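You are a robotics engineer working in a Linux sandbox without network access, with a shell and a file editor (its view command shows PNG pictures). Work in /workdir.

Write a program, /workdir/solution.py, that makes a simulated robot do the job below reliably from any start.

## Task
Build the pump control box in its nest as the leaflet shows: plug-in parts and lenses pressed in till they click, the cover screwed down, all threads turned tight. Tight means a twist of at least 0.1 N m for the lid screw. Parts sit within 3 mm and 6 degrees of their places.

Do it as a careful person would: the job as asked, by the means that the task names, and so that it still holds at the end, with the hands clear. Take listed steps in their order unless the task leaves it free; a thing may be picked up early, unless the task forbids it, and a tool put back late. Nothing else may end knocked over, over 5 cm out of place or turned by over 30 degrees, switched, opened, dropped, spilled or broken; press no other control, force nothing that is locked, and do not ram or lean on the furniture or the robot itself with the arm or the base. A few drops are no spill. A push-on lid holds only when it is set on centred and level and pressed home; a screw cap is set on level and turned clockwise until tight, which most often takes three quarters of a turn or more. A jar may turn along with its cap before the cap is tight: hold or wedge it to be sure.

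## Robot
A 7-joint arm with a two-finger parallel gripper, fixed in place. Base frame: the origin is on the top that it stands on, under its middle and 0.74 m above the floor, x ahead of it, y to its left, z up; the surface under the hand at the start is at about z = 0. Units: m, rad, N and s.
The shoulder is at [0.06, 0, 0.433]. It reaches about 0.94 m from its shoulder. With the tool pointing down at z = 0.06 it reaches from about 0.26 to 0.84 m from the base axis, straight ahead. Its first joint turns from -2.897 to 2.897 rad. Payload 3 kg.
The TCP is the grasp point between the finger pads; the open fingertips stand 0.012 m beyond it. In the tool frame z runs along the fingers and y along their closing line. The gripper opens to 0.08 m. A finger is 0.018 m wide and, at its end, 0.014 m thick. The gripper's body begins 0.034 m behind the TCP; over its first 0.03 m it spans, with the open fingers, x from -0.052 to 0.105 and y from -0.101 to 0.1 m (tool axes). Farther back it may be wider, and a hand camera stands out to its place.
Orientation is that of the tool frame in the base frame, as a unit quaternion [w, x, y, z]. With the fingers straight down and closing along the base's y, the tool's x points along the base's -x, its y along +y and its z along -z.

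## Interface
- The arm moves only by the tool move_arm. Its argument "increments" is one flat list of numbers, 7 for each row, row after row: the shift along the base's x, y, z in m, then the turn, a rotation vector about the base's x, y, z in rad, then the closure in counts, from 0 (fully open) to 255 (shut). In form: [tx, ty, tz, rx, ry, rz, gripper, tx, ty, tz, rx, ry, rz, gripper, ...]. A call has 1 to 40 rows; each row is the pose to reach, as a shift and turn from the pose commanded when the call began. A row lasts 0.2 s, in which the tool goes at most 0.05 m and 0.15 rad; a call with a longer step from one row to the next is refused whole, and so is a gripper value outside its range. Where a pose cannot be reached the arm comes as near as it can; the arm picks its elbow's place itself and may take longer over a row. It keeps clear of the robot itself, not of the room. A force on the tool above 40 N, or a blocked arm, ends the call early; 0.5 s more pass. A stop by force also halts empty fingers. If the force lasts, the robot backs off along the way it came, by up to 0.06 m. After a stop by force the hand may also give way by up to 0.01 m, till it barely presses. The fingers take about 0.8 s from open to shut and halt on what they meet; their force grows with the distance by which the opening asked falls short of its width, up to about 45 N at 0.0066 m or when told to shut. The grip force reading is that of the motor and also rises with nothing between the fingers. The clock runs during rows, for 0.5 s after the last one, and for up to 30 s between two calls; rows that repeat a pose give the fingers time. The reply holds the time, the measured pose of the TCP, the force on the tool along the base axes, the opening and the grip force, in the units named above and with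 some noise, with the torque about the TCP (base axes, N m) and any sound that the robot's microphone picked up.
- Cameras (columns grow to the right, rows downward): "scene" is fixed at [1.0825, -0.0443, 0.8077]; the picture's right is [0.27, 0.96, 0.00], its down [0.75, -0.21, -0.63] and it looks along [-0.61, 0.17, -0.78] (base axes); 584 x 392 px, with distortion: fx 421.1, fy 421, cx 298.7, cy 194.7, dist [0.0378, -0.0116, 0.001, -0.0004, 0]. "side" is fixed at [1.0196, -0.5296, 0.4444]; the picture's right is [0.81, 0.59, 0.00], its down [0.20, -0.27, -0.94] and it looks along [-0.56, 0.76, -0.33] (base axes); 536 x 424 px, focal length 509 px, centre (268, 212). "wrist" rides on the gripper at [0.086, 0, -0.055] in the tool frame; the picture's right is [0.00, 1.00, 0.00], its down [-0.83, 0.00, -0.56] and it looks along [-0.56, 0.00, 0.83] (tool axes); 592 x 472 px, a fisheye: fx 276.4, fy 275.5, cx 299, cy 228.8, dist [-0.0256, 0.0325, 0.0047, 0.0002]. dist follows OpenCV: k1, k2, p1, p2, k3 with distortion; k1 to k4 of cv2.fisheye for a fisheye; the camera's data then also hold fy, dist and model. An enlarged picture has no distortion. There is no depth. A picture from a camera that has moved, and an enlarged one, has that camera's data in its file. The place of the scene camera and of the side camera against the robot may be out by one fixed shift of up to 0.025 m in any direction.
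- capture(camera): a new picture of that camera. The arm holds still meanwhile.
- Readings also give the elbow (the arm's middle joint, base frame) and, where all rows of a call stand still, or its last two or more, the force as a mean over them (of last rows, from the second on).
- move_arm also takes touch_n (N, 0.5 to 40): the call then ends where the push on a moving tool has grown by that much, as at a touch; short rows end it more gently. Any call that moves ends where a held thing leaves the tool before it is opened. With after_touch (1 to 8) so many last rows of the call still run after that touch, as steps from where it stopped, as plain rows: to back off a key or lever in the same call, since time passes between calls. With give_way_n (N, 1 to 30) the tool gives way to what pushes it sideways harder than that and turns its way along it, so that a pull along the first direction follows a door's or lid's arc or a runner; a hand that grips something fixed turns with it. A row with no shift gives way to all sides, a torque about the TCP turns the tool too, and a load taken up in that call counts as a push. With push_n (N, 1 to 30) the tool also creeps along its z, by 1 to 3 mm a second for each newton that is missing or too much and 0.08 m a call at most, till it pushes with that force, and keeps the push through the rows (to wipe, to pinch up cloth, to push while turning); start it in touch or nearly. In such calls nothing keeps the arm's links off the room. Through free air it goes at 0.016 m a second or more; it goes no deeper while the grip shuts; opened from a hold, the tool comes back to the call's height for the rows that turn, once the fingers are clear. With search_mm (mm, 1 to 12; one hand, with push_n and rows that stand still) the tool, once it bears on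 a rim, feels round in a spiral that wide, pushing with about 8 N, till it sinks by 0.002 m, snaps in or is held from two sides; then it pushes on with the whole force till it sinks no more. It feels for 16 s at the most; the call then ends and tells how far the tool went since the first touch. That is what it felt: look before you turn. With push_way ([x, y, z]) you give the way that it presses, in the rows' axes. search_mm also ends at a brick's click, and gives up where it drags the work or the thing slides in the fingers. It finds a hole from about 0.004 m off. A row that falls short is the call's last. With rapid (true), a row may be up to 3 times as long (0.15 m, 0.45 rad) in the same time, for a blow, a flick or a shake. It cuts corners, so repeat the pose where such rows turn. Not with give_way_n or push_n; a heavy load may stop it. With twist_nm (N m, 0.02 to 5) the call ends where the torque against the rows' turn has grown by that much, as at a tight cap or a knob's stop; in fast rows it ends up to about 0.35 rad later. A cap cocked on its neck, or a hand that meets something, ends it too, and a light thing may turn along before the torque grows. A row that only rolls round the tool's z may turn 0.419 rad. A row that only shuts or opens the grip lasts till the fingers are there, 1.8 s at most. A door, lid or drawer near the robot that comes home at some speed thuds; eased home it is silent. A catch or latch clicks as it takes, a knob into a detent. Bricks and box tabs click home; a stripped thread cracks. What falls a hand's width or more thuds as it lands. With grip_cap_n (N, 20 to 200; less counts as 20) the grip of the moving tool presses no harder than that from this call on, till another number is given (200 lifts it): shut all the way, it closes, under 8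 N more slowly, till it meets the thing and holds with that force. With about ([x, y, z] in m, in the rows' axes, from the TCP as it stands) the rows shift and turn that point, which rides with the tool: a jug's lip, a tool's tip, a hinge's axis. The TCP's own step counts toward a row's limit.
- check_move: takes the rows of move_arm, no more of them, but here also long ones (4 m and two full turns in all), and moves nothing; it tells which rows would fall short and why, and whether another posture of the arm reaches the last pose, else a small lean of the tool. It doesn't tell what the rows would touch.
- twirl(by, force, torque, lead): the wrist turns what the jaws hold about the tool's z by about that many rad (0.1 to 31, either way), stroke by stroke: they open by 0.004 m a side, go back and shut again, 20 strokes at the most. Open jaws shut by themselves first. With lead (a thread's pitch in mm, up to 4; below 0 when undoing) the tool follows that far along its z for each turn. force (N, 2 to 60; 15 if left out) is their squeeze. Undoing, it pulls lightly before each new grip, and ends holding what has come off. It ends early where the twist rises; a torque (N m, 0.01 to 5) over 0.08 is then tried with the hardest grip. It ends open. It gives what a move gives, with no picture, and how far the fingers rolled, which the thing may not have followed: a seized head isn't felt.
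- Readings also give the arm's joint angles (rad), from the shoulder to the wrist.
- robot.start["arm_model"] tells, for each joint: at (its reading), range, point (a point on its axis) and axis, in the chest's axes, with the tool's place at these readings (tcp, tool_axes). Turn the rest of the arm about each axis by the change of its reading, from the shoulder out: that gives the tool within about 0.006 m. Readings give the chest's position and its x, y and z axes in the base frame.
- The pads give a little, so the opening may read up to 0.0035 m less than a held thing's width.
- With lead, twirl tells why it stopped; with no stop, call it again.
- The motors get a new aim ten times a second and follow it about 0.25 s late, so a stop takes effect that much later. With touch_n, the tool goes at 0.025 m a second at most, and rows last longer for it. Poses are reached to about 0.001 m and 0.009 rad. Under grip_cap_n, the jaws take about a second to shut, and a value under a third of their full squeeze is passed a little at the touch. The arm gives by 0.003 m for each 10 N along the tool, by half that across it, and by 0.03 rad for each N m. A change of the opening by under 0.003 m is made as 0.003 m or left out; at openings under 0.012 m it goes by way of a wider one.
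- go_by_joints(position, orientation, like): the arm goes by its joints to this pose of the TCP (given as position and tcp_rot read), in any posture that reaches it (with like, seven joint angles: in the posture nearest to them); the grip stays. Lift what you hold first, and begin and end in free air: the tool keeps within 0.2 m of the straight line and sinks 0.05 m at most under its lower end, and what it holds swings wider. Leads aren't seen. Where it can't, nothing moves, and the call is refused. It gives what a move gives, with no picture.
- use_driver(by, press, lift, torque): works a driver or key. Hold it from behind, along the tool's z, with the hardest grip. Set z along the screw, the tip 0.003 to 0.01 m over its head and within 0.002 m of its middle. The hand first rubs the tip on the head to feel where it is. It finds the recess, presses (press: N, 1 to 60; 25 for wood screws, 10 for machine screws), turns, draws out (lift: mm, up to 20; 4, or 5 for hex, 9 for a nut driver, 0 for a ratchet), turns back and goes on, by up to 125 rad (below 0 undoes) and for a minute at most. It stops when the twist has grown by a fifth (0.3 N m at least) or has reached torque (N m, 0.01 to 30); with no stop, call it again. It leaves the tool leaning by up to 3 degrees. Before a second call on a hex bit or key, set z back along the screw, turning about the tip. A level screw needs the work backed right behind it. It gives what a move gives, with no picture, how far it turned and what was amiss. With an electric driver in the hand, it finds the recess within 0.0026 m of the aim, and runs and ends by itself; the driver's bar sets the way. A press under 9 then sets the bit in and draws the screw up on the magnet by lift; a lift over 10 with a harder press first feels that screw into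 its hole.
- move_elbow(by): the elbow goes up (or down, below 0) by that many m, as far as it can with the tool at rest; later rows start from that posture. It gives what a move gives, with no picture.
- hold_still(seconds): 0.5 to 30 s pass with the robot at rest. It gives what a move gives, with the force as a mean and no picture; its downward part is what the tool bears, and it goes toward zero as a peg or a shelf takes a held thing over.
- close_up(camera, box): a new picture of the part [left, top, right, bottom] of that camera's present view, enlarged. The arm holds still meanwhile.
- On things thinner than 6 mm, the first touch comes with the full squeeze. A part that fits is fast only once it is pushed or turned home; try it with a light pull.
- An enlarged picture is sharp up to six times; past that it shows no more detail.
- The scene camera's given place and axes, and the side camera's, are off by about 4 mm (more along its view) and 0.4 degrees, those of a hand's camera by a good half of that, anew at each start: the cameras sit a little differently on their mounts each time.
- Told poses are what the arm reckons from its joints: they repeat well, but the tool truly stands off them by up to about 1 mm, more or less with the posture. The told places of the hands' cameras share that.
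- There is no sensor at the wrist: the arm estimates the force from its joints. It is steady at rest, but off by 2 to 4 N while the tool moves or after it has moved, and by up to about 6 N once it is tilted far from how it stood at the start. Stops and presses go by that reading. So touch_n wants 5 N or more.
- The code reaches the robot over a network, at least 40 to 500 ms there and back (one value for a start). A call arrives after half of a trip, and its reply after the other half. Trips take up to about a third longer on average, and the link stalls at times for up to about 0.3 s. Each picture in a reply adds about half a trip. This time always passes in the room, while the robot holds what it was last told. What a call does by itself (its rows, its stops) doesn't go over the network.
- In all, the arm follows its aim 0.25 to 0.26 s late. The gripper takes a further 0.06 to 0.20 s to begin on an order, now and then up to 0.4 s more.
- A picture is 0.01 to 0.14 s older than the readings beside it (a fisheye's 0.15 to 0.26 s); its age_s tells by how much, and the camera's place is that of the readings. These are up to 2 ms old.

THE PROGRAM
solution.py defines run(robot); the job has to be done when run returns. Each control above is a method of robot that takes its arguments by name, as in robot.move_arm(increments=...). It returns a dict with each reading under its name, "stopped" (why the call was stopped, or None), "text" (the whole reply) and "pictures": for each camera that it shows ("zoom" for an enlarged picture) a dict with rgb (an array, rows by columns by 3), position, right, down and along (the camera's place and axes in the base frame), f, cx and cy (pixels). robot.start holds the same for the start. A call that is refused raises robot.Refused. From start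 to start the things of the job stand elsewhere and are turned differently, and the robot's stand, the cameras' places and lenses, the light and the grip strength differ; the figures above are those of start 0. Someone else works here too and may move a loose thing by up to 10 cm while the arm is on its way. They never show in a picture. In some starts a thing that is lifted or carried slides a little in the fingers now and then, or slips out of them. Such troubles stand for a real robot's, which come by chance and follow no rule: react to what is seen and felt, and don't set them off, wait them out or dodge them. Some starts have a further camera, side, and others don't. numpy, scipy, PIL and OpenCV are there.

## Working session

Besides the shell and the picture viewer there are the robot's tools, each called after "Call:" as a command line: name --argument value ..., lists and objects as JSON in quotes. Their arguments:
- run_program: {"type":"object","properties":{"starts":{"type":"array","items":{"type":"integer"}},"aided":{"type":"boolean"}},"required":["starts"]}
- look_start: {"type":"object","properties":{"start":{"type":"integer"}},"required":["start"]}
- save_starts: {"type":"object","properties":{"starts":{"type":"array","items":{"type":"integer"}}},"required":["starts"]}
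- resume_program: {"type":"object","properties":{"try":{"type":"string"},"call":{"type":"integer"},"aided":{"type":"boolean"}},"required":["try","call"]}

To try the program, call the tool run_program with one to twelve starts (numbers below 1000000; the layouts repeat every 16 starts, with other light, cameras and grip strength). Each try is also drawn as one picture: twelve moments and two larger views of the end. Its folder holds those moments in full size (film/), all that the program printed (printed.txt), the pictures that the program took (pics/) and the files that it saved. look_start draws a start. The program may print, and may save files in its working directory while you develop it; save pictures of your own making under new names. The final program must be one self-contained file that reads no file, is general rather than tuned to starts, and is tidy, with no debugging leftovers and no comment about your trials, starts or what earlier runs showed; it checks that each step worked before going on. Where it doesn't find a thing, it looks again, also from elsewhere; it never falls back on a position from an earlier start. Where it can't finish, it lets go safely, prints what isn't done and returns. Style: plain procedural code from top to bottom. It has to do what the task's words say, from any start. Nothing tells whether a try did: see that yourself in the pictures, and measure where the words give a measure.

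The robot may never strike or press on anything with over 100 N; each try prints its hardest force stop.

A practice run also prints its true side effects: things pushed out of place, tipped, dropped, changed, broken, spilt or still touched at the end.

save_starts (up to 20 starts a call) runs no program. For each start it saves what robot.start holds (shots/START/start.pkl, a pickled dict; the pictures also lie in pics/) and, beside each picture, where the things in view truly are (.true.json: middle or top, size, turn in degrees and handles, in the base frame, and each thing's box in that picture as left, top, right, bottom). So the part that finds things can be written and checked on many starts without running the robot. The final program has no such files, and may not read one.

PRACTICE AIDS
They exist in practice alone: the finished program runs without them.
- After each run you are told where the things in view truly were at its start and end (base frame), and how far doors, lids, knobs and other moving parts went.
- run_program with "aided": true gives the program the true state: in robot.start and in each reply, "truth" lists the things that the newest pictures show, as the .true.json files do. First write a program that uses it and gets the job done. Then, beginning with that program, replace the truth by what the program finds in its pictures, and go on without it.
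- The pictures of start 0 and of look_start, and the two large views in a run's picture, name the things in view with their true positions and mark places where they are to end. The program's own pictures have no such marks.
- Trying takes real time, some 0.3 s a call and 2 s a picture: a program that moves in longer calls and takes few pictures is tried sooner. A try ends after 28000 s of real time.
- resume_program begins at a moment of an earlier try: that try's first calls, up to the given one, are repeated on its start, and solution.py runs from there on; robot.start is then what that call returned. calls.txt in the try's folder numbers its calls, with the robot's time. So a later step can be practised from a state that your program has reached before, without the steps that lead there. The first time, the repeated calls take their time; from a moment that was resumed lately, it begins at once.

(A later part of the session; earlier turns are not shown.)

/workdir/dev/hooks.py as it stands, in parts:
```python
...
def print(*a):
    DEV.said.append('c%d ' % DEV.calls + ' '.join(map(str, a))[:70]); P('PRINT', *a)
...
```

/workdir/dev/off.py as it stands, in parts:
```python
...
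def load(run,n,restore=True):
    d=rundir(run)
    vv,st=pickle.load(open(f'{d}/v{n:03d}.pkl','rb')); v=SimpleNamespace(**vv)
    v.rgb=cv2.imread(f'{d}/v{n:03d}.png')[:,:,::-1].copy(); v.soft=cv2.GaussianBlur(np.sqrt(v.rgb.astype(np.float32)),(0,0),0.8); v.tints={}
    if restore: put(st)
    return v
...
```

Call:
run_program --starts '[124,125,126,127,128,129,130,131,132,133,134,135]'

```text
start 124: the program ran to its end; ended at 1384 s after 742 calls; force stops 0; side effects: none; picture: runs/051_start124/film.png
truly, at the start (base frame, m): cable grommet middle [0.351, 0.127, 0.009], turned -4.0 degrees; cable grommet middle [0.234, 0.156, 0.009], turned 20.0 degrees; cable grommet middle [0.274, 0.081, 0.009], turned 10.0 degrees; control board middle [0.212, 0.284, 0.014], turned -9.0 degrees; control box cover middle [-0.009, 0.318, 0.029], turned 12.0 degrees; mains plug middle [0.565, 0.071, 0.013], turned 17.0 degrees; motor plug middle [0.616, 0.056, 0.013], turned 0.0 degrees; sensor plug middle [0.709, 0.215, 0.013], turned -27.0 degrees; fuse carrier middle [0.714, 0.068, 0.012], turned -19.0 degrees; fuse carrier middle [0.864, 0.174, 0.012], turned -7.0 degrees; motor relay middle [0.626, 0.144, 0.018], turned 31.0 degrees; program module middle [0.613, 0.235, 0.016], turned -15.0 degrees; plug-in capacitor middle [0.757, 0.12, 0.022], turned -24.0 degrees; green lamp lens middle [0.625, 0.3, 0.014], turned 0.0 degrees; red lamp lens middle [0.671, 0.3, 0.014], turned 1.0 degrees; lid screw middle [0.715, 0.3, 0.016], turned 0.0 degrees
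truly, at the end (base frame, m): cable grommet middle [0.404, 0.19, 0.023], turned 0.0 degrees; cable grommet middle [0.496, 0.19, 0.023], turned -180.0 degrees; cable grommet middle [0.45, 0.19, 0.023], turned 0.0 degrees; control board middle [0.45, 0.272, 0.034], turned 0.0 degrees; control box cover middle [0.45, 0.264, 0.061], turned 0.0 degrees; mains plug middle [0.405, 0.232, 0.035], turned 0.0 degrees; motor plug middle [0.451, 0.232, 0.035], turned 0.0 degrees; sensor plug middle [0.497, 0.232, 0.035], turned 0.0 degrees; fuse carrier middle [0.497, 0.268, 0.034], turned 0.0 degrees; fuse carrier middle [0.405, 0.268, 0.034], turned -180.0 degrees; motor relay middle [0.496, 0.306, 0.04], turned 0.0 degrees; program module middle [0.451, 0.308, 0.038], turned 0.0 degrees; plug-in capacitor middle [0.404, 0.304, 0.044], turned 9.0 degrees; green lamp lens middle [0.424, 0.216, 0.078], turned 0.0 degrees; red lamp lens middle [0.476, 0.216, 0.078], turned 1.0 degrees; lid screw middle [0.364, 0.265, 0.066], turned 4.0 degrees
The box is built.

start 125: the program ran to its end; ended at 1573 s after 742 calls; force stops 0; side effects: none; picture: runs/051_start125/film.png
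truly, at the start (base frame, m): cable grommet middle [0.291, 0.109, 0.009], turned 29.0 degrees; cable grommet middle [0.336, 0.127, 0.009], turned -12.0 degrees; cable grommet middle [0.204, 0.1, 0.009], turned 41.0 degrees; control board middle [0.203, 0.305, 0.014], turned -2.0 degrees; control box cover middle [-0.039, 0.303, 0.029], turned 26.0 degrees; mains plug middle [0.537, 0.075, 0.013], turned -1.0 degrees; motor plug middle [0.596, 0.091, 0.013], turned -14.0 degrees; sensor plug middle [0.671, 0.263, 0.013], turned 32.0 degrees; fuse carrier middle [0.701, 0.052, 0.012], turned 26.0 degrees; fuse carrier middle [0.878, 0.187, 0.012], turned 8.0 degrees; motor relay middle [0.606, 0.355, 0.018], turned 13.0 degrees; program module middle [0.73, 0.352, 0.016], turned 17.0 degrees; plug-in capacitor middle [0.776, 0.148, 0.022], turned 0.0 degrees; green lamp lens middle [0.625, 0.3, 0.014], turned 0.0 degrees; red lamp lens middle [0.67, 0.3, 0.014], turned 0.0 degrees; lid screw middle [0.715, 0.3, 0.016], turned 0.0 degrees
truly, at the end (base frame, m): cable grommet middle [0.45, 0.19, 0.023], turned 0.0 degrees; cable grommet middle [0.404, 0.191, 0.023], turned 0.0 degrees; cable grommet middle [0.496, 0.19, 0.023], turned 0.0 degrees; control board middle [0.45, 0.272, 0.034], turned 0.0 degrees; control box cover middle [0.45, 0.264, 0.061], turned 0.0 degrees; mains plug middle [0.405, 0.232, 0.035], turned 0.0 degrees; motor plug middle [0.451, 0.232, 0.035], turned 0.0 degrees; sensor plug middle [0.496, 0.232, 0.035], turned 0.0 degrees; fuse carrier middle [0.496, 0.268, 0.034], turned 0.0 degrees; fuse carrier middle [0.404, 0.268, 0.034], turned 180.0 degrees; motor relay middle [0.497, 0.306, 0.04], turned 0.0 degrees; program module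 middle [0.451, 0.308, 0.038], turned 0.0 degrees; plug-in capacitor middle [0.404, 0.304, 0.044], turned 26.0 degrees; green lamp lens middle [0.424, 0.216, 0.078], turned 1.0 degrees; red lamp lens middle [0.476, 0.216, 0.078], turned 0.0 degrees; lid screw middle [0.364, 0.265, 0.066], turned 6.0 degrees
The box is built.

start 126: the program ran to its end; ended at 1378 s after 734 calls; force stops 0; side effects: none; picture: runs/051_start126/film.png
truly, at the start (base frame, m): cable grommet middle [0.24, -0.146, 0.009], turned -32.0 degrees; cable grommet middle [0.217, 0.048, 0.009], turned -56.0 degrees; cable grommet middle [0.357, 0.094, 0.009], turned -13.0 degrees; control board middle [0.245, 0.14, 0.014], turned -43.0 degrees; control box cover middle [0.137, 0.33, 0.029], turned -60.0 degrees; mains plug middle [0.489, -0.251, 0.013], turned -34.0 degrees; motor plug middle [0.554, -0.179, 0.013], turned -54.0 degrees; sensor plug middle [0.481, -0.311, 0.013], turned -55.0 degrees; fuse carrier middle [0.664, -0.3, 0.012], turned -76.0 degrees; fuse carrier middle [0.711, -0.419, 0.012], turned -35.0 degrees; motor relay middle [0.376, -0.211, 0.018], turned -65.0 degrees; program module middle [0.539, -0.215, 0.016], turned -20.0 degrees; plug-in capacitor middle [0.535, -0.343, 0.022], turned -42.0 degrees; green lamp lens middle [0.583, -0.159, 0.014], turned -45.0 degrees; red lamp lens middle [0.615, -0.191, 0.014], turned -45.0 degrees; lid screw middle [0.647, -0.223, 0.016], turned -45.0 degrees
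truly, at the end (base frame, m): cable grommet middle [0.349, -0.08, 0.023], turned -45.0 degrees; cable grommet middle [0.414, -0.145, 0.023], turned -45.0 degrees; cable grommet middle [0.382, -0.113, 0.023], turned -46.0 degrees; control board middle [0.44, -0.054, 0.034], turned -45.0 degrees; control box cover middle [0.434, -0.06, 0.061], turned -45.0 degrees; mains plug middle [0.379, -0.05, 0.035], turned -44.0 degrees; motor plug middle [0.412, -0.082, 0.035], turned -45.0 degrees; sensor plug middle [0.444, -0.115, 0.035], turned -45.0 degrees; fuse carrier middle [0.47, -0.089, 0.034], turned 135.0 degrees; fuse carrier middle [0.405, -0.024, 0.034], turned -45.0 degrees; motor relay middle [0.497, -0.062, 0.04], turned -45.0 degrees; program module middle [0.465, -0.028, 0.039], turned -45.0 degrees; plug-in capacitor middle [0.43, 0.001, 0.044], turned -2.0 degrees; green lamp lens middle [0.382, -0.076, 0.078], turned -45.0 degrees; red lamp lens middle [0.419, -0.112, 0.078], turned -44.0 degrees; lid screw middle [0.373, 0.001, 0.066], turned -48.0 degrees
The box is built.

start 127: the program ran to its end; ended at 1506 s after 781 calls; force stops 0; side effects: none; picture: runs/051_start127/film.png
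truly, at the start (base frame, m): cable grommet middle [0.281, -0.086, 0.009], turned -33.0 degrees; cable grommet middle [0.23, -0.057, 0.009], turned -58.0 degrees; cable grommet middle [0.227, 0.022, 0.009], turned -45.0 degrees; control board middle [0.338, 0.077, 0.014], turned -36.0 degrees; control box cover middle [0.23, 0.266, 0.029], turned -50.0 degrees; mains plug middle [0.404, -0.299, 0.013], turned -48.0 degrees; motor plug middle [0.451, -0.371, 0.013], turned -50.0 degrees; sensor plug middle [0.637, -0.36, 0.013], turned -52.0 degrees; fuse carrier middle [0.667, -0.504, 0.012], turned -72.0 degrees; fuse carrier middle [0.607, -0.462, 0.012], turned -40.0 degrees; motor relay middle [0.606, -0.272, 0.018], turned -43.0 degrees; program module middle [0.768, -0.24, 0.016], turned -9.0 degrees; plug-in capacitor middle [0.714, -0.367, 0.022], turned -41.0 degrees; green lamp lens middle [0.654, -0.23, 0.014], turned -45.0 degrees; red lamp lens middle [0.686, -0.261, 0.014], turned -45.0 degrees; lid screw middle [0.718, -0.293, 0.016], turned -45.0 degrees
truly, at the end (base frame, m): cable grommet middle [0.421, -0.15, 0.023], turned -45.0 degrees; cable grommet middle [0.453, -0.183, 0.023], turned -45.0 degrees; cable grommet middle [0.486, -0.215, 0.023], turned -45.0 degrees; control board middle [0.512, -0.125, 0.034], turned -45.0 degrees; control box cover middle [0.506, -0.131, 0.061], turned -45.0 degrees; mains plug middle [0.451, -0.121, 0.035], turned -45.0 degrees; motor plug middle [0.483, -0.153, 0.035], turned -45.0 degrees; sensor plug middle [0.516, -0.186, 0.035], turned -45.0 degrees; fuse carrier middle [0.476, -0.095, 0.034], turned -45.0 degrees; fuse carrier middle [0.541, -0.16, 0.034], turned -45.0 degrees; motor relay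 middle [0.568, -0.134, 0.04], turned -45.0 degrees; program module middle [0.537, -0.1, 0.038], turned -45.0 degrees; plug-in capacitor middle [0.502, -0.07, 0.044], turned -14.0 degrees; green lamp lens middle [0.454, -0.146, 0.078], turned -45.0 degrees; red lamp lens middle [0.49, -0.183, 0.078], turned -44.0 degrees; lid screw middle [0.445, -0.069, 0.066], turned -40.0 degrees
board: stopped in row 8: the held thing left the tool; the commanded pose is now the measured one
board: stopped in row 4: the held thing left the tool; the commanded pose is now the measured one
The box is built.

start 128: the program ran to its end; ended at 1311 s after 740 calls; force stops 0; side effects: none; picture: runs/051_start128/film.png
truly, at the start (base frame, m): cable grommet middle [0.391, 0.08, 0.009], turned -12.0 degrees; cable grommet middle [0.252, 0.163, 0.009], turned 11.0 degrees; cable grommet middle [0.177, 0.058, 0.009], turned 27.0 degrees; control board middle [0.207, 0.342, 0.014], turned -4.0 degrees; control box cover middle [-0.039, 0.327, 0.029], turned 10.0 degrees; mains plug middle [0.649, 0.135, 0.013], turned 36.0 degrees; motor plug middle [0.575, 0.079, 0.013], turned 10.0 degrees; sensor plug middle [0.754, 0.242, 0.013], turned 25.0 degrees; fuse carrier middle [0.792, 0.14, 0.012], turned 3.0 degrees; fuse carrier middle [0.86, 0.191, 0.012], turned -24.0 degrees; motor relay middle [0.637, 0.234, 0.018], turned 24.0 degrees; program module middle [0.576, 0.142, 0.016], turned -30.0 degrees; plug-in capacitor middle [0.727, 0.13, 0.022], turned -1.0 degrees; green lamp lens middle [0.625, 0.3, 0.014], turned 0.0 degrees; red lamp lens middle [0.67, 0.3, 0.014], turned 0.0 degrees; lid screw middle [0.715, 0.3, 0.016], turned 0.0 degrees
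truly, at the end (base frame, m): cable grommet middle [0.404, 0.191, 0.023], turned 0.0 degrees; cable grommet middle [0.45, 0.191, 0.023], turned 0.0 degrees; cable grommet middle [0.496, 0.191, 0.023], turned 0.0 degrees; control board middle [0.45, 0.274, 0.034], turned 0.0 degrees; control box cover middle [0.45, 0.265, 0.061], turned 0.0 degrees; mains plug middle [0.404, 0.234, 0.035], turned 0.0 degrees; motor plug middle [0.45, 0.234, 0.035], turned 0.0 degrees; sensor plug middle [0.496, 0.234, 0.035], turned 0.0 degrees; fuse carrier middle [0.496, 0.27, 0.034], turned 0.0 degrees; fuse carrier middle [0.404, 0.27, 0.034], turned 180.0 degrees; motor relay middle [0.496, 0.308, 0.041], turned 0.0 degrees; program module middle [0.45, 0.31, 0.038], turned 0.0 degrees; plug-in capacitor middle [0.404, 0.306, 0.044], turned 35.0 degrees; green lamp lens middle [0.424, 0.217, 0.078], turned 0.0 degrees; red lamp lens middle [0.476, 0.217, 0.078], turned 1.0 degrees; lid screw middle [0.364, 0.266, 0.066], turned 8.0 degrees
The box is built.

start 129: the program ran to its end; ended at 1321 s after 690 calls; force stops 0; side effects: none; picture: runs/051_start129/film.png
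truly, at the start (base frame, m): cable grommet middle [0.322, -0.048, 0.009], turned -58.0 degrees; cable grommet middle [0.276, -0.046, 0.009], turned -36.0 degrees; cable grommet middle [0.291, 0.029, 0.009], turned -1.0 degrees; control board middle [0.383, 0.078, 0.014], turned -39.0 degrees; control box cover middle [0.245, 0.285, 0.029], turned -37.0 degrees; mains plug middle [0.609, -0.278, 0.013], turned -3.0 degrees; motor plug middle [0.448, -0.346, 0.013], turned -39.0 degrees; sensor plug middle [0.597, -0.476, 0.013], turned -50.0 degrees; fuse carrier middle [0.561, -0.493, 0.012], turned -86.0 degrees; fuse carrier middle [0.709, -0.451, 0.012], turned -59.0 degrees; motor relay middle [0.438, -0.283, 0.018], turned -38.0 degrees; program module middle [0.5, -0.336, 0.016], turned -25.0 degrees; plug-in capacitor middle [0.732, -0.244, 0.022], turned -75.0 degrees; green lamp lens middle [0.654, -0.23, 0.014], turned -45.0 degrees; red lamp lens middle [0.686, -0.261, 0.014], turned -45.0 degrees; lid screw middle [0.718, -0.293, 0.016], turned -45.0 degrees
truly, at the end (base frame, m): cable grommet middle [0.421, -0.151, 0.023], turned -45.0 degrees; cable grommet middle [0.453, -0.183, 0.023], turned -45.0 degrees; cable grommet middle [0.486, -0.216, 0.023], turned 135.0 degrees; control board middle [0.512, -0.124, 0.034], turned -45.0 degrees; control box cover middle [0.506, -0.13, 0.061], turned -45.0 degrees; mains plug middle [0.451, -0.12, 0.035], turned -45.0 degrees; motor plug middle [0.483, -0.152, 0.035], turned -45.0 degrees; sensor plug middle [0.516, -0.185, 0.035], turned -45.0 degrees; fuse carrier middle [0.541, -0.159, 0.034], turned -45.0 degrees; fuse carrier middle [0.477, -0.095, 0.034], turned -45.0 degrees; motor relay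 middle [0.569, -0.133, 0.04], turned -45.0 degrees; program module middle [0.537, -0.099, 0.038], turned -46.0 degrees; plug-in capacitor middle [0.502, -0.069, 0.044], turned -60.0 degrees; green lamp lens middle [0.454, -0.145, 0.078], turned -45.0 degrees; red lamp lens middle [0.49, -0.182, 0.078], turned -43.0 degrees; lid screw middle [0.445, -0.069, 0.066], turned -36.0 degrees
The box is built.

start 130: the program ran to its end; ended at 1231 s after 670 calls; force stops 0; side effects: none; picture: runs/051_start130/film.png
truly, at the start (base frame, m): cable grommet middle [0.401, 0.135, 0.009], turned -35.0 degrees; cable grommet middle [0.255, 0.172, 0.009], turned 11.0 degrees; cable grommet middle [0.191, 0.127, 0.009], turned -12.0 degrees; control board middle [0.232, 0.275, 0.014], turned 0.0 degrees; control box cover middle [0.008, 0.404, 0.029], turned 12.0 degrees; mains plug middle [0.611, 0.164, 0.013], turned -24.0 degrees; motor plug middle [0.668, 0.192, 0.013], turned 26.0 degrees; sensor plug middle [0.628, 0.05, 0.013], turned -16.0 degrees; fuse carrier middle [0.684, 0.123, 0.012], turned 16.0 degrees; fuse carrier middle [0.844, 0.099, 0.012], turned 18.0 degrees; motor relay middle [0.607, 0.252, 0.018], turned -11.0 degrees; program module middle [0.614, 0.124, 0.016], turned 9.0 degrees; plug-in capacitor middle [0.76, 0.23, 0.022], turned -16.0 degrees; green lamp lens middle [0.625, 0.3, 0.014], turned 0.0 degrees; red lamp lens middle [0.67, 0.3, 0.014], turned 0.0 degrees; lid screw middle [0.715, 0.3, 0.016], turned 0.0 degrees
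truly, at the end (base frame, m): cable grommet middle [0.403, 0.191, 0.023], turned 0.0 degrees; cable grommet middle [0.449, 0.191, 0.023], turned -1.0 degrees; cable grommet middle [0.496, 0.191, 0.023], turned 0.0 degrees; control board middle [0.45, 0.273, 0.034], turned 0.0 degrees; control box cover middle [0.45, 0.265, 0.061], turned 0.0 degrees; mains plug middle [0.404, 0.234, 0.035], turned 0.0 degrees; motor plug middle [0.45, 0.233, 0.035], turned 0.0 degrees; sensor plug middle [0.496, 0.233, 0.035], turned 0.0 degrees; fuse carrier middle [0.496, 0.269, 0.034], turned -1.0 degrees; fuse carrier middle [0.404, 0.27, 0.034], turned 180.0 degrees; motor relay middle [0.496, 0.307, 0.04], turned 0.0 degrees; program module middle [0.45, 0.309, 0.038], turned -1.0 degrees; plug-in capacitor middle [0.404, 0.306, 0.044], turned 3.0 degrees; green lamp lens middle [0.423, 0.217, 0.078], turned 0.0 degrees; red lamp lens middle [0.475, 0.217, 0.078], turned 0.0 degrees; lid screw middle [0.364, 0.266, 0.066], turned 11.0 degrees
The box is built.

start 131: the program ran to its end; ended at 1254 s after 699 calls; force stops 0; side effects: none; picture: runs/051_start131/film.png
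truly, at the start (base frame, m): cable grommet middle [0.331, 0.12, 0.009], turned -1.0 degrees; cable grommet middle [0.262, 0.087, 0.009], turned -30.0 degrees; cable grommet middle [0.222, 0.139, 0.009], turned -12.0 degrees; control board middle [0.212, 0.284, 0.014], turned -11.0 degrees; control box cover middle [-0.023, 0.39, 0.029], turned 24.0 degrees; mains plug middle [0.648, 0.156, 0.013], turned -4.0 degrees; motor plug middle [0.624, 0.107, 0.013], turned -19.0 degrees; sensor plug middle [0.751, 0.213, 0.013], turned 6.0 degrees; fuse carrier middle [0.724, 0.13, 0.012], turned -35.0 degrees; fuse carrier middle [0.851, 0.092, 0.012], turned 39.0 degrees; motor relay middle [0.628, 0.258, 0.018], turned -24.0 degrees; program module middle [0.699, 0.247, 0.016], turned 33.0 degrees; plug-in capacitor middle [0.782, 0.128, 0.022], turned -25.0 degrees; green lamp lens middle [0.625, 0.3, 0.014], turned 0.0 degrees; red lamp lens middle [0.67, 0.3, 0.014], turned 0.0 degrees; lid screw middle [0.715, 0.3, 0.016], turned 0.0 degrees
truly, at the end (base frame, m): cable grommet middle [0.404, 0.19, 0.023], turned 0.0 degrees; cable grommet middle [0.45, 0.19, 0.023], turned 0.0 degrees; cable grommet middle [0.496, 0.19, 0.023], turned 180.0 degrees; control board middle [0.45, 0.273, 0.034], turned 0.0 degrees; control box cover middle [0.45, 0.265, 0.061], turned 0.0 degrees; mains plug middle [0.404, 0.232, 0.035], turned 0.0 degrees; motor plug middle [0.45, 0.233, 0.035], turned 0.0 degrees; sensor plug middle [0.496, 0.233, 0.035], turned 1.0 degrees; fuse carrier middle [0.496, 0.269, 0.034], turned 0.0 degrees; fuse carrier middle [0.404, 0.268, 0.034], turned 0.0 degrees; motor relay middle [0.496, 0.307, 0.04], turned 1.0 degrees; program module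 middle [0.45, 0.309, 0.038], turned 0.0 degrees; plug-in capacitor middle [0.404, 0.304, 0.044], turned 2.0 degrees; green lamp lens middle [0.424, 0.217, 0.078], turned 0.0 degrees; red lamp lens middle [0.476, 0.217, 0.078], turned 2.0 degrees; lid screw middle [0.364, 0.265, 0.066], turned 6.0 degrees
screw: stopped in row 6: the force on the tool changed by as much as was asked; the commanded pose now lies on the row's line, as far along as the tool got
The box is built.

start 132: the program ran to its end; ended at 1509 s after 796 calls; force stops 0; side effects: none; picture: runs/051_start132/film.png
truly, at the start (base frame, m): cable grommet middle [0.383, 0.137, 0.009], turned -7.0 degrees; cable grommet middle [0.233, 0.204, 0.009], turned 1.0 degrees; cable grommet middle [0.171, 0.149, 0.009], turned -26.0 degrees; control board middle [0.213, 0.302, 0.014], turned 0.0 degrees; control box cover middle [-0.033, 0.328, 0.029], turned -39.0 degrees; mains plug middle [0.607, 0.259, 0.013], turned 16.0 degrees; motor plug middle [0.573, 0.069, 0.013], turned -8.0 degrees; sensor plug middle [0.752, 0.187, 0.013], turned -44.0 degrees; fuse carrier middle [0.681, 0.197, 0.012], turned -10.0 degrees; fuse carrier middle [0.825, 0.125, 0.012], turned -4.0 degrees; motor relay middle [0.657, 0.346, 0.018], turned -21.0 degrees; program module middle [0.727, 0.328, 0.016], turned -6.0 degrees; plug-in capacitor middle [0.657, 0.119, 0.022], turned -16.0 degrees; green lamp lens middle [0.625, 0.3, 0.014], turned 0.0 degrees; red lamp lens middle [0.67, 0.3, 0.014], turned 0.0 degrees; lid screw middle [0.715, 0.3, 0.016], turned 0.0 degrees
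truly, at the end (base frame, m): cable grommet middle [0.404, 0.19, 0.023], turned 0.0 degrees; cable grommet middle [0.45, 0.19, 0.023], turned 0.0 degrees; cable grommet middle [0.496, 0.19, 0.023], turned 0.0 degrees; control board middle [0.45, 0.273, 0.034], turned 0.0 degrees; control box cover middle [0.45, 0.265, 0.061], turned 0.0 degrees; mains plug middle [0.404, 0.232, 0.035], turned 0.0 degrees; motor plug middle [0.45, 0.233, 0.035], turned 0.0 degrees; sensor plug middle [0.496, 0.233, 0.035], turned 0.0 degrees; fuse carrier middle [0.496, 0.269, 0.034], turned 0.0 degrees; fuse carrier middle [0.405, 0.269, 0.034], turned 180.0 degrees; motor relay middle [0.496, 0.307, 0.04], turned 0.0 degrees; program module middle [0.45, 0.309, 0.038], turned 0.0 degrees; plug-in capacitor middle [0.404, 0.305, 0.044], turned 10.0 degrees; green lamp lens middle [0.424, 0.217, 0.078], turned 0.0 degrees; red lamp lens middle [0.476, 0.216, 0.078], turned 1.0 degrees; lid screw middle [0.364, 0.265, 0.066], turned 9.0 degrees
The box is built.

start 133: the program ran to its end; ended at 1391 s after 700 calls; force stops 0; side effects: none; picture: runs/051_start133/film.png
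truly, at the start (base frame, m): cable grommet middle [0.355, 0.112, 0.009], turned -39.0 degrees; cable grommet middle [0.215, 0.258, 0.009], turned 2.0 degrees; cable grommet middle [0.238, 0.21, 0.009], turned 13.0 degrees; control board middle [0.227, 0.343, 0.014], turned 2.0 degrees; control box cover middle [-0.011, 0.399, 0.029], turned -5.0 degrees; mains plug middle [0.666, 0.2, 0.013], turned 28.0 degrees; motor plug middle [0.547, 0.114, 0.013], turned -41.0 degrees; sensor plug middle [0.675, 0.252, 0.013], turned 30.0 degrees; fuse carrier middle [0.788, 0.209, 0.012], turned -33.0 degrees; fuse carrier middle [0.87, 0.163, 0.012], turned 25.0 degrees; motor relay middle [0.61, 0.253, 0.018], turned -20.0 degrees; program module middle [0.725, 0.238, 0.016], turned -18.0 degrees; plug-in capacitor middle [0.628, 0.139, 0.022], turned 24.0 degrees; green lamp lens middle [0.625, 0.3, 0.014], turned 0.0 degrees; red lamp lens middle [0.67, 0.3, 0.014], turned 0.0 degrees; lid screw middle [0.715, 0.3, 0.016], turned 0.0 degrees
truly, at the end (base frame, m): cable grommet middle [0.403, 0.191, 0.023], turned 0.0 degrees; cable grommet middle [0.496, 0.191, 0.023], turned 0.0 degrees; cable grommet middle [0.45, 0.191, 0.023], turned 0.0 degrees; control board middle [0.45, 0.273, 0.034], turned 0.0 degrees; control box cover middle [0.449, 0.265, 0.061], turned 0.0 degrees; mains plug middle [0.404, 0.233, 0.035], turned 0.0 degrees; motor plug middle [0.45, 0.233, 0.035], turned 0.0 degrees; sensor plug middle [0.496, 0.233, 0.035], turned 0.0 degrees; fuse carrier middle [0.496, 0.269, 0.034], turned 0.0 degrees; fuse carrier middle [0.404, 0.269, 0.034], turned 179.0 degrees; motor relay middle [0.496, 0.307, 0.04], turned 0.0 degrees; program module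 middle [0.45, 0.309, 0.038], turned 0.0 degrees; plug-in capacitor middle [0.404, 0.305, 0.044], turned 44.0 degrees; green lamp lens middle [0.423, 0.217, 0.078], turned 0.0 degrees; red lamp lens middle [0.475, 0.217, 0.078], turned 0.0 degrees; lid screw middle [0.364, 0.265, 0.066], turned 4.0 degrees
The box is built.

start 134: the program ran to its end; ended at 2589 s after 1081 calls; force stops 0; side effects: none; picture: runs/051_start134/film.png
truly, at the start (base frame, m): cable grommet middle [0.336, 0.089, 0.009], turned 22.0 degrees; cable grommet middle [0.247, 0.167, 0.009], turned -6.0 degrees; cable grommet middle [0.17, 0.181, 0.009], turned 17.0 degrees; control board middle [0.209, 0.278, 0.014], turned 8.0 degrees; control box cover middle [-0.031, 0.375, 0.029], turned 18.0 degrees; mains plug middle [0.529, 0.07, 0.013], turned 38.0 degrees; motor plug middle [0.674, 0.083, 0.013], turned 29.0 degrees; sensor plug middle [0.75, 0.098, 0.013], turned 24.0 degrees; fuse carrier middle [0.832, 0.102, 0.012], turned -35.0 degrees; fuse carrier middle [0.827, 0.149, 0.012], turned -15.0 degrees; motor relay middle [0.622, 0.225, 0.018], turned 3.0 degrees; program module middle [0.699, 0.359, 0.016], turned 34.0 degrees; plug-in capacitor middle [0.629, 0.127, 0.022], turned 0.0 degrees; green lamp lens middle [0.625, 0.3, 0.014], turned -3.0 degrees; red lamp lens middle [0.67, 0.3, 0.014], turned 0.0 degrees; lid screw middle [0.76, 0.3, 0.016], turned 0.0 degrees
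truly, at the end (base frame, m): cable grommet middle [0.404, 0.19, 0.023], turned 0.0 degrees; cable grommet middle [0.45, 0.19, 0.023], turned 0.0 degrees; cable grommet middle [0.496, 0.19, 0.023], turned 180.0 degrees; control board middle [0.45, 0.273, 0.034], turned 0.0 degrees; control box cover middle [0.45, 0.265, 0.061], turned 0.0 degrees; mains plug middle [0.404, 0.233, 0.035], turned -1.0 degrees; motor plug middle [0.45, 0.233, 0.035], turned 0.0 degrees; sensor plug middle [0.495, 0.233, 0.035], turned 0.0 degrees; fuse carrier middle [0.403, 0.269, 0.034], turned 180.0 degrees; fuse carrier middle [0.496, 0.269, 0.034], turned 0.0 degrees; motor relay middle [0.496, 0.307, 0.041], turned -1.0 degrees; program module middle [0.45, 0.309, 0.038], turned 180.0 degrees; plug-in capacitor middle [0.404, 0.305, 0.044], turned 28.0 degrees; green lamp lens middle [0.424, 0.217, 0.078], turned -2.0 degrees; red lamp lens middle [0.476, 0.216, 0.078], turned 0.0 degrees; lid screw middle [0.364, 0.265, 0.066], turned 4.0 degrees
grommet: stopped in row 8: the held thing left the tool; the commanded pose is now the measured one
grommet: stopped in row 9: the held thing left the tool; the commanded pose is now the measured one
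grommet: stopped in row 4: the held thing left the tool; the commanded pose is now the measured one
The box is built.

start 135: the program ran to its end; ended at 2762 s after 1135 calls; force stops 0; side effects: none; picture: runs/051_start135/film.png
truly, at the start (base frame, m): cable grommet middle [0.335, 0.146, 0.009], turned -10.0 degrees; cable grommet middle [0.318, 0.102, 0.009], turned 12.0 degrees; cable grommet middle [0.228, 0.086, 0.009], turned 21.0 degrees; control board middle [0.214, 0.299, 0.014], turned 2.0 degrees; control box cover middle [-0.01, 0.375, 0.029], turned -21.0 degrees; mains plug middle [0.604, 0.132, 0.013], turned 14.0 degrees; motor plug middle [0.673, 0.167, 0.013], turned -10.0 degrees; sensor plug middle [0.751, 0.143, 0.013], turned -2.0 degrees; fuse carrier middle [0.824, 0.158, 0.012], turned -21.0 degrees; fuse carrier middle [0.74, 0.173, 0.012], turned 11.0 degrees; motor relay middle [0.544, 0.112, 0.018], turned 24.0 degrees; program module middle [0.684, 0.24, 0.016], turned -19.0 degrees; plug-in capacitor middle [0.781, 0.247, 0.022], turned -32.0 degrees; green lamp lens middle [0.625, 0.3, 0.014], turned 0.0 degrees; red lamp lens middle [0.67, 0.3, 0.014], turned 0.0 degrees; lid screw middle [0.715, 0.3, 0.016], turned 0.0 degrees
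truly, at the end (base frame, m): cable grommet middle [0.404, 0.191, 0.023], turned 0.0 degrees; cable grommet middle [0.45, 0.191, 0.023], turned 0.0 degrees; cable grommet middle [0.496, 0.191, 0.023], turned -180.0 degrees; control board middle [0.45, 0.274, 0.034], turned 0.0 degrees; control box cover middle [0.45, 0.265, 0.061], turned 0.0 degrees; mains plug middle [0.404, 0.234, 0.035], turned 0.0 degrees; motor plug middle [0.449, 0.234, 0.035], turned 0.0 degrees; sensor plug middle [0.496, 0.234, 0.035], turned 0.0 degrees; fuse carrier middle [0.404, 0.27, 0.034], turned 0.0 degrees; fuse carrier middle [0.496, 0.27, 0.034], turned 0.0 degrees; motor relay middle [0.496, 0.308, 0.041], turned 0.0 degrees; program module middle [0.45, 0.31, 0.038], turned 0.0 degrees; plug-in capacitor middle [0.404, 0.306, 0.044], turned -10.0 degrees; green lamp lens middle [0.424, 0.218, 0.078], turned 0.0 degrees; red lamp lens middle [0.476, 0.217, 0.078], turned 2.0 degrees; lid screw middle [0.364, 0.265, 0.066], turned 7.0 degrees
fuse: stopped in row 19: the force on the tool changed by as much as was asked; the commanded pose now lies on the row's line, as far along as the tool got
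fuse: stopped in row 18: the force on the tool changed by as much as was asked; the commanded pose now lies on the row's line, as far along as the tool got
fuse: stopped in row 19: the force on the tool changed by as much as was asked; the commanded pose now lies on the row's line, as far along as the tool got
fuse: stopped in row 19: the force on the tool changed by as much as was asked; the commanded pose now lies on the row's line, as far along as the tool got
fuse: stopped in row 19: the force on the tool changed by as much as was asked; the commanded pose now lies on the row's line, as far along as the tool got
fuse: stopped in row 19: the force on the tool changed by as much as was asked; the commanded pose now lies on the row's line, as far along as the tool got
fuse: stopped in row 19: the force on the tool changed by as much as was asked; the commanded pose now lies on the row's line, as far along as the tool got
fuse: stopped in row 20: the force on the tool changed by as much as was asked; the commanded pose now lies on the row's line, as far along as the tool got
fuse: stopped in row 18: the force on the tool changed by as much as was asked; the commanded pose now lies on the row's line, as far along as the tool got
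sensor plug: the fingers have not found it
The box is built.
```

```bash
cd /workdir && md5sum solution.py /tmp/final_051.py && ls -d runs/05* && ls runs/051_start135 runs/051_start135/film && python -c "
import cv2
print(cv2.imread('runs/051_start135/film.png').shape)"; ls runs/051_start135/pics/*.png | xargs -n1 basename | tr '\n' ' '
```

```text
375ec251669f97110085bda8cf4dd8b3  solution.py
375ec251669f97110085bda8cf4dd8b3  /tmp/final_051.py
runs/050_start112
runs/050_start113
runs/050_start114
runs/050_start115
runs/050_start116
runs/050_start117
runs/050_start118
runs/050_start119
runs/050_start120
runs/050_start121
runs/050_start122
runs/050_start123
runs/051_start124
runs/051_start125
runs/051_start126
runs/051_start127
runs/051_start128
runs/051_start129
runs/051_start130
runs/051_start131
runs/051_start132
runs/051_start133
runs/051_start134
runs/051_start135
runs/051_start135:
calls.txt
film
film.png
pics
printed.txt
solution.py

runs/051_start135/film:
00_0s.png
01_54s.png
02_119s.png
03_211s.png
04_326s.png
05_537s.png
06_814s.png
07_1088s.png
08_1369s.png
09_1813s.png
10_2264s.png
11_2762s.png
(1000, 1280, 3)
000_scene.png 000_side.png 000_wrist.png 004_wrist.png 008_zoom.png 012_zoom.png 017_zoom.png 021_wrist.png 025_wrist.png 030_wrist.png 035_wrist.png 039_zoom.png 043_zoom.png 047_zoom.png 053_zoom.png 057_zoom.png 061_zoom.png 064_zoom.png 068_zoom.png 073_zoom.png 078_zoom.png 081_zoom.png 090_zoom.png 1047_zoom.png 104_zoom.png 1054_zoom.png 1064_zoom.png 108_zoom.png 1166_zoom.png 116_zoom.png 1173_zoom.png 1185_zoom.png 1192_zoom.png 129_zoom.png 132_zoom.png 143_zoom.png 155_zoom.png 158_wrist.png 167_wrist.png 181_wrist.png 199_zoom.png 207_zoom.png 223_zoom.png 237_zoom.png 243_zoom.png 246_zoom.png 249_zoom.png 253_zoom.png 256_zoom.png 263_zoom.png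 280_zoom.png 287_zoom.png 302_zoom.png 308_zoom.png 312_zoom.png 316_zoom.png 321_zoom.png 327_zoom.png 333_zoom.png 339_zoom.png 342_zoom.png 345_zoom.png 350_zoom.png 357_zoom.png 362_zoom.png 366_zoom.png 369_zoom.png 373_zoom.png 379_zoom.png 382_zoom.png 386_zoom.png 392_zoom.png 395_zoom.png 402_zoom.png 405_zoom.png 409_zoom.png 414_zoom.png 420_zoom.png 426_zoom.png 431_zoom.png 434_zoom.png 437_zoom.png 442_zoom.png 449_zoom.png 454_zoom.png 457_zoom.png 460_zoom.png 464_zoom.png 470_zoom.png 473_zoom.png 477_zoom.png 482_zoom.png 486_zoom.png 492_zoom.png 496_zoom.png 500_zoom.png 505_zoom.png 511_zoom.png 518_zoom.png 537_zoom.png 551_zoom.png 554_zoom.png 559_zoom.png 562_zoom.png 566_zoom.png 573_zoom.png 586_zoom.png 589_zoom.png 592_zoom.png 595_zoom.png 599_zoom.png 602_zoom.png 606_zoom.png 609_zoom.png 612_zoom.png 617_zoom.png 620_zoom.png 625_zoom.png 628_zoom.png 632_zoom.png 636_zoom.png 639_zoom.png 642_zoom.png 645_zoom.png 648_zoom.png 652_zoom.png 655_zoom.png 658_zoom.png 662_zoom.png 665_zoom.png 668_zoom.png 673_zoom.png 676_zoom.png 679_zoom.png 682_zoom.png 686_zoom.png 690_zoom.png 693_zoom.png 696_zoom.png 699_zoom.png 702_zoom.png 706_zoom.png 711_zoom.png 714_zoom.png 717_zoom.png 726_zoom.png 729_zoom.png 733_zoom.png 737_zoom.png 740_zoom.png 743_zoom.png 746_zoom.png 750_zoom.png 754_zoom.png 757_zoom.png 760_zoom.png 763_zoom.png 766_zoom.png 771_zoom.png 774_zoom.png 777_zoom.png 781_zoom.png 784_zoom.png 788_zoom.png 791_zoom.png 794_zoom.png 798_zoom.png 802_zoom.png 807_zoom.png 811_zoom.png 818_zoom.png 838_zoom.png 845_zoom.png 863_zoom.png 870_zoom.png 884_wrist.png 892_wrist.png 908_wrist.png 926_zoom.png 933_zoom.png 943_zoom.png 
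```

View /workdir/runs/051_start135/film.png

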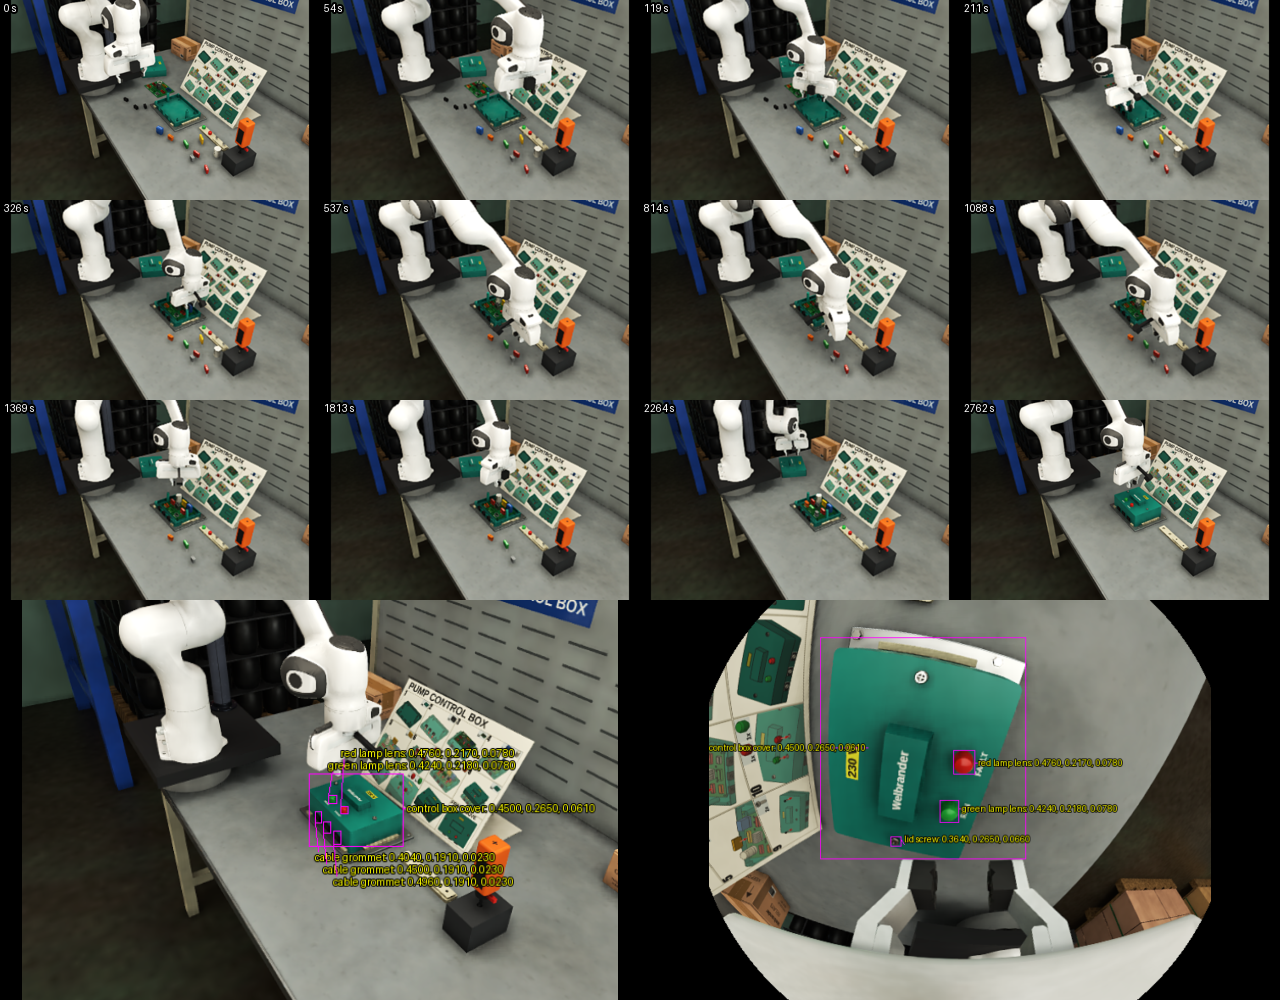

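```bash
cd /workdir && python - <<'E'
import cv2,numpy as np,json
def lab(i,t):
    cv2.putText(i,t,(4,22),0,0.7,(0,0,0),4); cv2.putText(i,t,(4,22),0,0.7,(0,255,255),2); return i
ims=[lab(cv2.resize(cv2.imread(f'runs/051_start{s}/film.png')[600:1000,760:1160],(330,330),interpolation=cv2.INTER_AREA),str(s)) for s in range(124,136)]
cv2.imwrite('pics/ends.png',np.vstack([np.hstack(ims[i:i+4]) for i in (0,4,8)]))
ims=[]
for n in (280,287,302,308,327,333,357,379,402,426,449,511):
    ims.append(lab(cv2.resize(cv2.imread(f'runs/051_start135/pics/{n}_zoom.png'),(330,330),interpolation=cv2.INTER_AREA),str(n)))
    j=json.load(open(f'runs/051_start135/pics/{n}_zoom.json')); print(n,np.round(j['position'],3),np.round(j['along'],2))
cv2.imwrite('pics/m.png',np.vstack([np.hstack(ims[i:i+4]) for i in (0,4,8)]))
E
grep -h "choose_grip fuse" runs/050_start119/log.txt runs/042_start87/log.txt runs/040_start71/log.txt | cut -c1-170; awk '$1>=240 && $1<=300' runs/051_start135/calls.txt | awk '{printf "%s:%s:%s ",$1,$2,$4}'
```

```text
280 [0.602 0.27  0.14 ] [ 0.54 -0.17 -0.83]
287 [0.363 0.311 0.163] [ 0.57  0.01 -0.82]
302 [0.656 0.158 0.137] [ 0.55  0.11 -0.83]
308 [0.661 0.154 0.225] [ 0.55  0.14 -0.83]
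327 [0.824 0.19  0.136] [-0.55 -0.1  -0.83]
333 [0.817 0.199 0.225] [-0.54 -0.17 -0.83]
357 [0.816 0.199 0.226] [-0.53 -0.17 -0.83]
379 [0.661 0.155 0.226] [ 0.55  0.14 -0.83]
402 [0.662 0.155 0.226] [ 0.54  0.14 -0.83]
426 [0.817 0.2   0.225] [-0.53 -0.17 -0.83]
449 [0.817 0.199 0.225] [-0.54 -0.17 -0.83]
511 [0.824 0.191 0.136] [-0.55 -0.11 -0.83]
 443 c248 choose_grip fuse at [739.8 172.9   0.   11.2] yaw -79 pitch 28 side 0 w 28 d 7 open 36 askew False final True short 0 P0>0 (2.0s)
 450 c251 choose_grip fuse at [740.7 172.7   0.   10.9] yaw -79 pitch 28 side 0 w 28 d 7 open 36 askew False final True short 0 P0>0 (2.0s)
 484 c267 choose_grip fuse at [825.1 157.8   0.  158.4] yaw 68 pitch -20 side 0 w 28 d 14 open 40 askew False final False short 0 P0>0 
 489 c270 choose_grip fuse at [825.1 157.8   0.  158.4] yaw 68 pitch -20 side 0 w 28 d 14 open 40 askew False final False short 0 P0>0 
 535 c294 choose_grip fuse at [600.7  72.5   0.  142.4] yaw -38 pitch -0 side 0 w 10 d 10 open 22 askew False final True short 0 P0>0 
 550 c297 choose_grip fuse at [600.7  72.5   0.  142.4] yaw -38 pitch -0 side 0 w 10 d 10 open 22 askew False final True short 0 P0>0 
1910 c670 choose_grip fuse at [740.9 174.    0.   10.1] yaw -80 pitch 34 side 0 w 28 d 7 open 36 askew False final True short 0 P0>0 (2.4s)
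1918 c673 choose_grip fuse at [740.9 173.4   0.   11. ] yaw -79 pitch 34 side 0 w 28 d 7 open 36 askew False final True short 0 P0>0 (2.3s)
1958 c691 choose_grip fuse at [825.1 158.6   0.  158.3] yaw 68 pitch -20 side 0 w 28 d 14 open 40 askew False final False short 0 P0>0 
1966 c695 choose_grip fuse at [825.1 158.6   0.  158.3] yaw 68 pitch -20 side 0 w 28 d 14 open 40 askew False final False short 0 P0>0 
2019 c720 choose_grip fuse at [602.2  71.3   0.  143.3] yaw -37 pitch -0 side 0 w 10 d 10 open 22 askew False final True short 0 P0>0 
2036 c723 choose_grip fuse at [602.2  71.3   0.  143.3] yaw -37 pitch -0 side 0 w 10 d 10 open 22 askew False final True short 0 P0>0 
 579 c282 choose_grip fuse at [739.5 174.    0.   10.1] yaw -80 pitch 34 side 0 w 28 d 7 open 36 askew False final True short 0 P0>0 (2.5s)
 587 c285 choose_grip fuse at [739.8 172.7   0.   11. ] yaw -79 pitch 34 side 0 w 28 d 7 open 36 askew False final True short 0 P0>0 (2.5s)
 635 c307 choose_grip fuse at [824.1 158.1   0.  158.5] yaw 69 pitch -20 side 0 w 28 d 14 open 40 askew False final False short 0 P0>0 
 642 c310 choose_grip fuse at [824.1 158.1   0.  158.5] yaw 69 pitch -20 side 0 w 28 d 14 open 40 askew False final False short 0 P0>0 (1.5s)
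 697 c335 choose_grip fuse at [600.2  69.    0.  142.8] yaw -37 pitch -0 side 0 w 10 d 10 open 22 askew False final True short 0 P0>0 
 718 c338 choose_grip fuse at [600.2  69.    0.  142.8] yaw -37 pitch -0 side 0 w 10 d 10 open 22 askew False final True short 0 P0>0 
240:432.6:hold_still 241:432.7:close_up 242:434.0:move_arm 243:438.6:move_arm 244:439.6:move_arm 245:441.4:move_arm 246:445.5:move_arm 247:446.6:hold_still 248:446.7:close_up 249:448.9:move_arm 250:451.3:move_arm 251:453.7:move_arm 252:455.5:move_arm 253:456.9:move_arm 254:457.9:move_arm 255:458.8:move_arm 256:460.2:move_arm 257:461.2:move_arm 258:462.2:move_arm 259:464.4:move_arm 260:467.5:move_arm 261:468.6:hold_still 262:468.7:close_up 263:470.1:move_arm 264:474.4:move_arm 265:475.8:move_arm 266:477.7:move_arm 267:478.8:hold_still 268:478.9:close_up 269:485.1:move_arm 270:486.2:hold_still 271:486.3:close_up 272:490.5:move_arm 273:491.9:move_elbow 274:493.0:hold_still 275:493.1:close_up 276:498.4:move_arm 277:502.6:move_arm 278:503.9:move_elbow 279:505.0:hold_still 280:505.1:close_up 281:536.7:move_arm 282:540.7:move_arm 283:541.9:move_elbow 284:543.0:hold_still 285:543.1:close_up 286:544.5:move_arm 287:548.6:move_arm 288:550.2:move_arm 289:552.1:move_arm 290:553.2:hold_still 291:553.3:close_up 292:560.3:move_arm 293:564.5:move_arm 294:565.6:move_elbow 295:566.7:hold_still 296:566.8:close_up 297:570.9:move_arm 298:572.0:hold_still 299:572.1:close_up 300:576.3:move_arm 
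```

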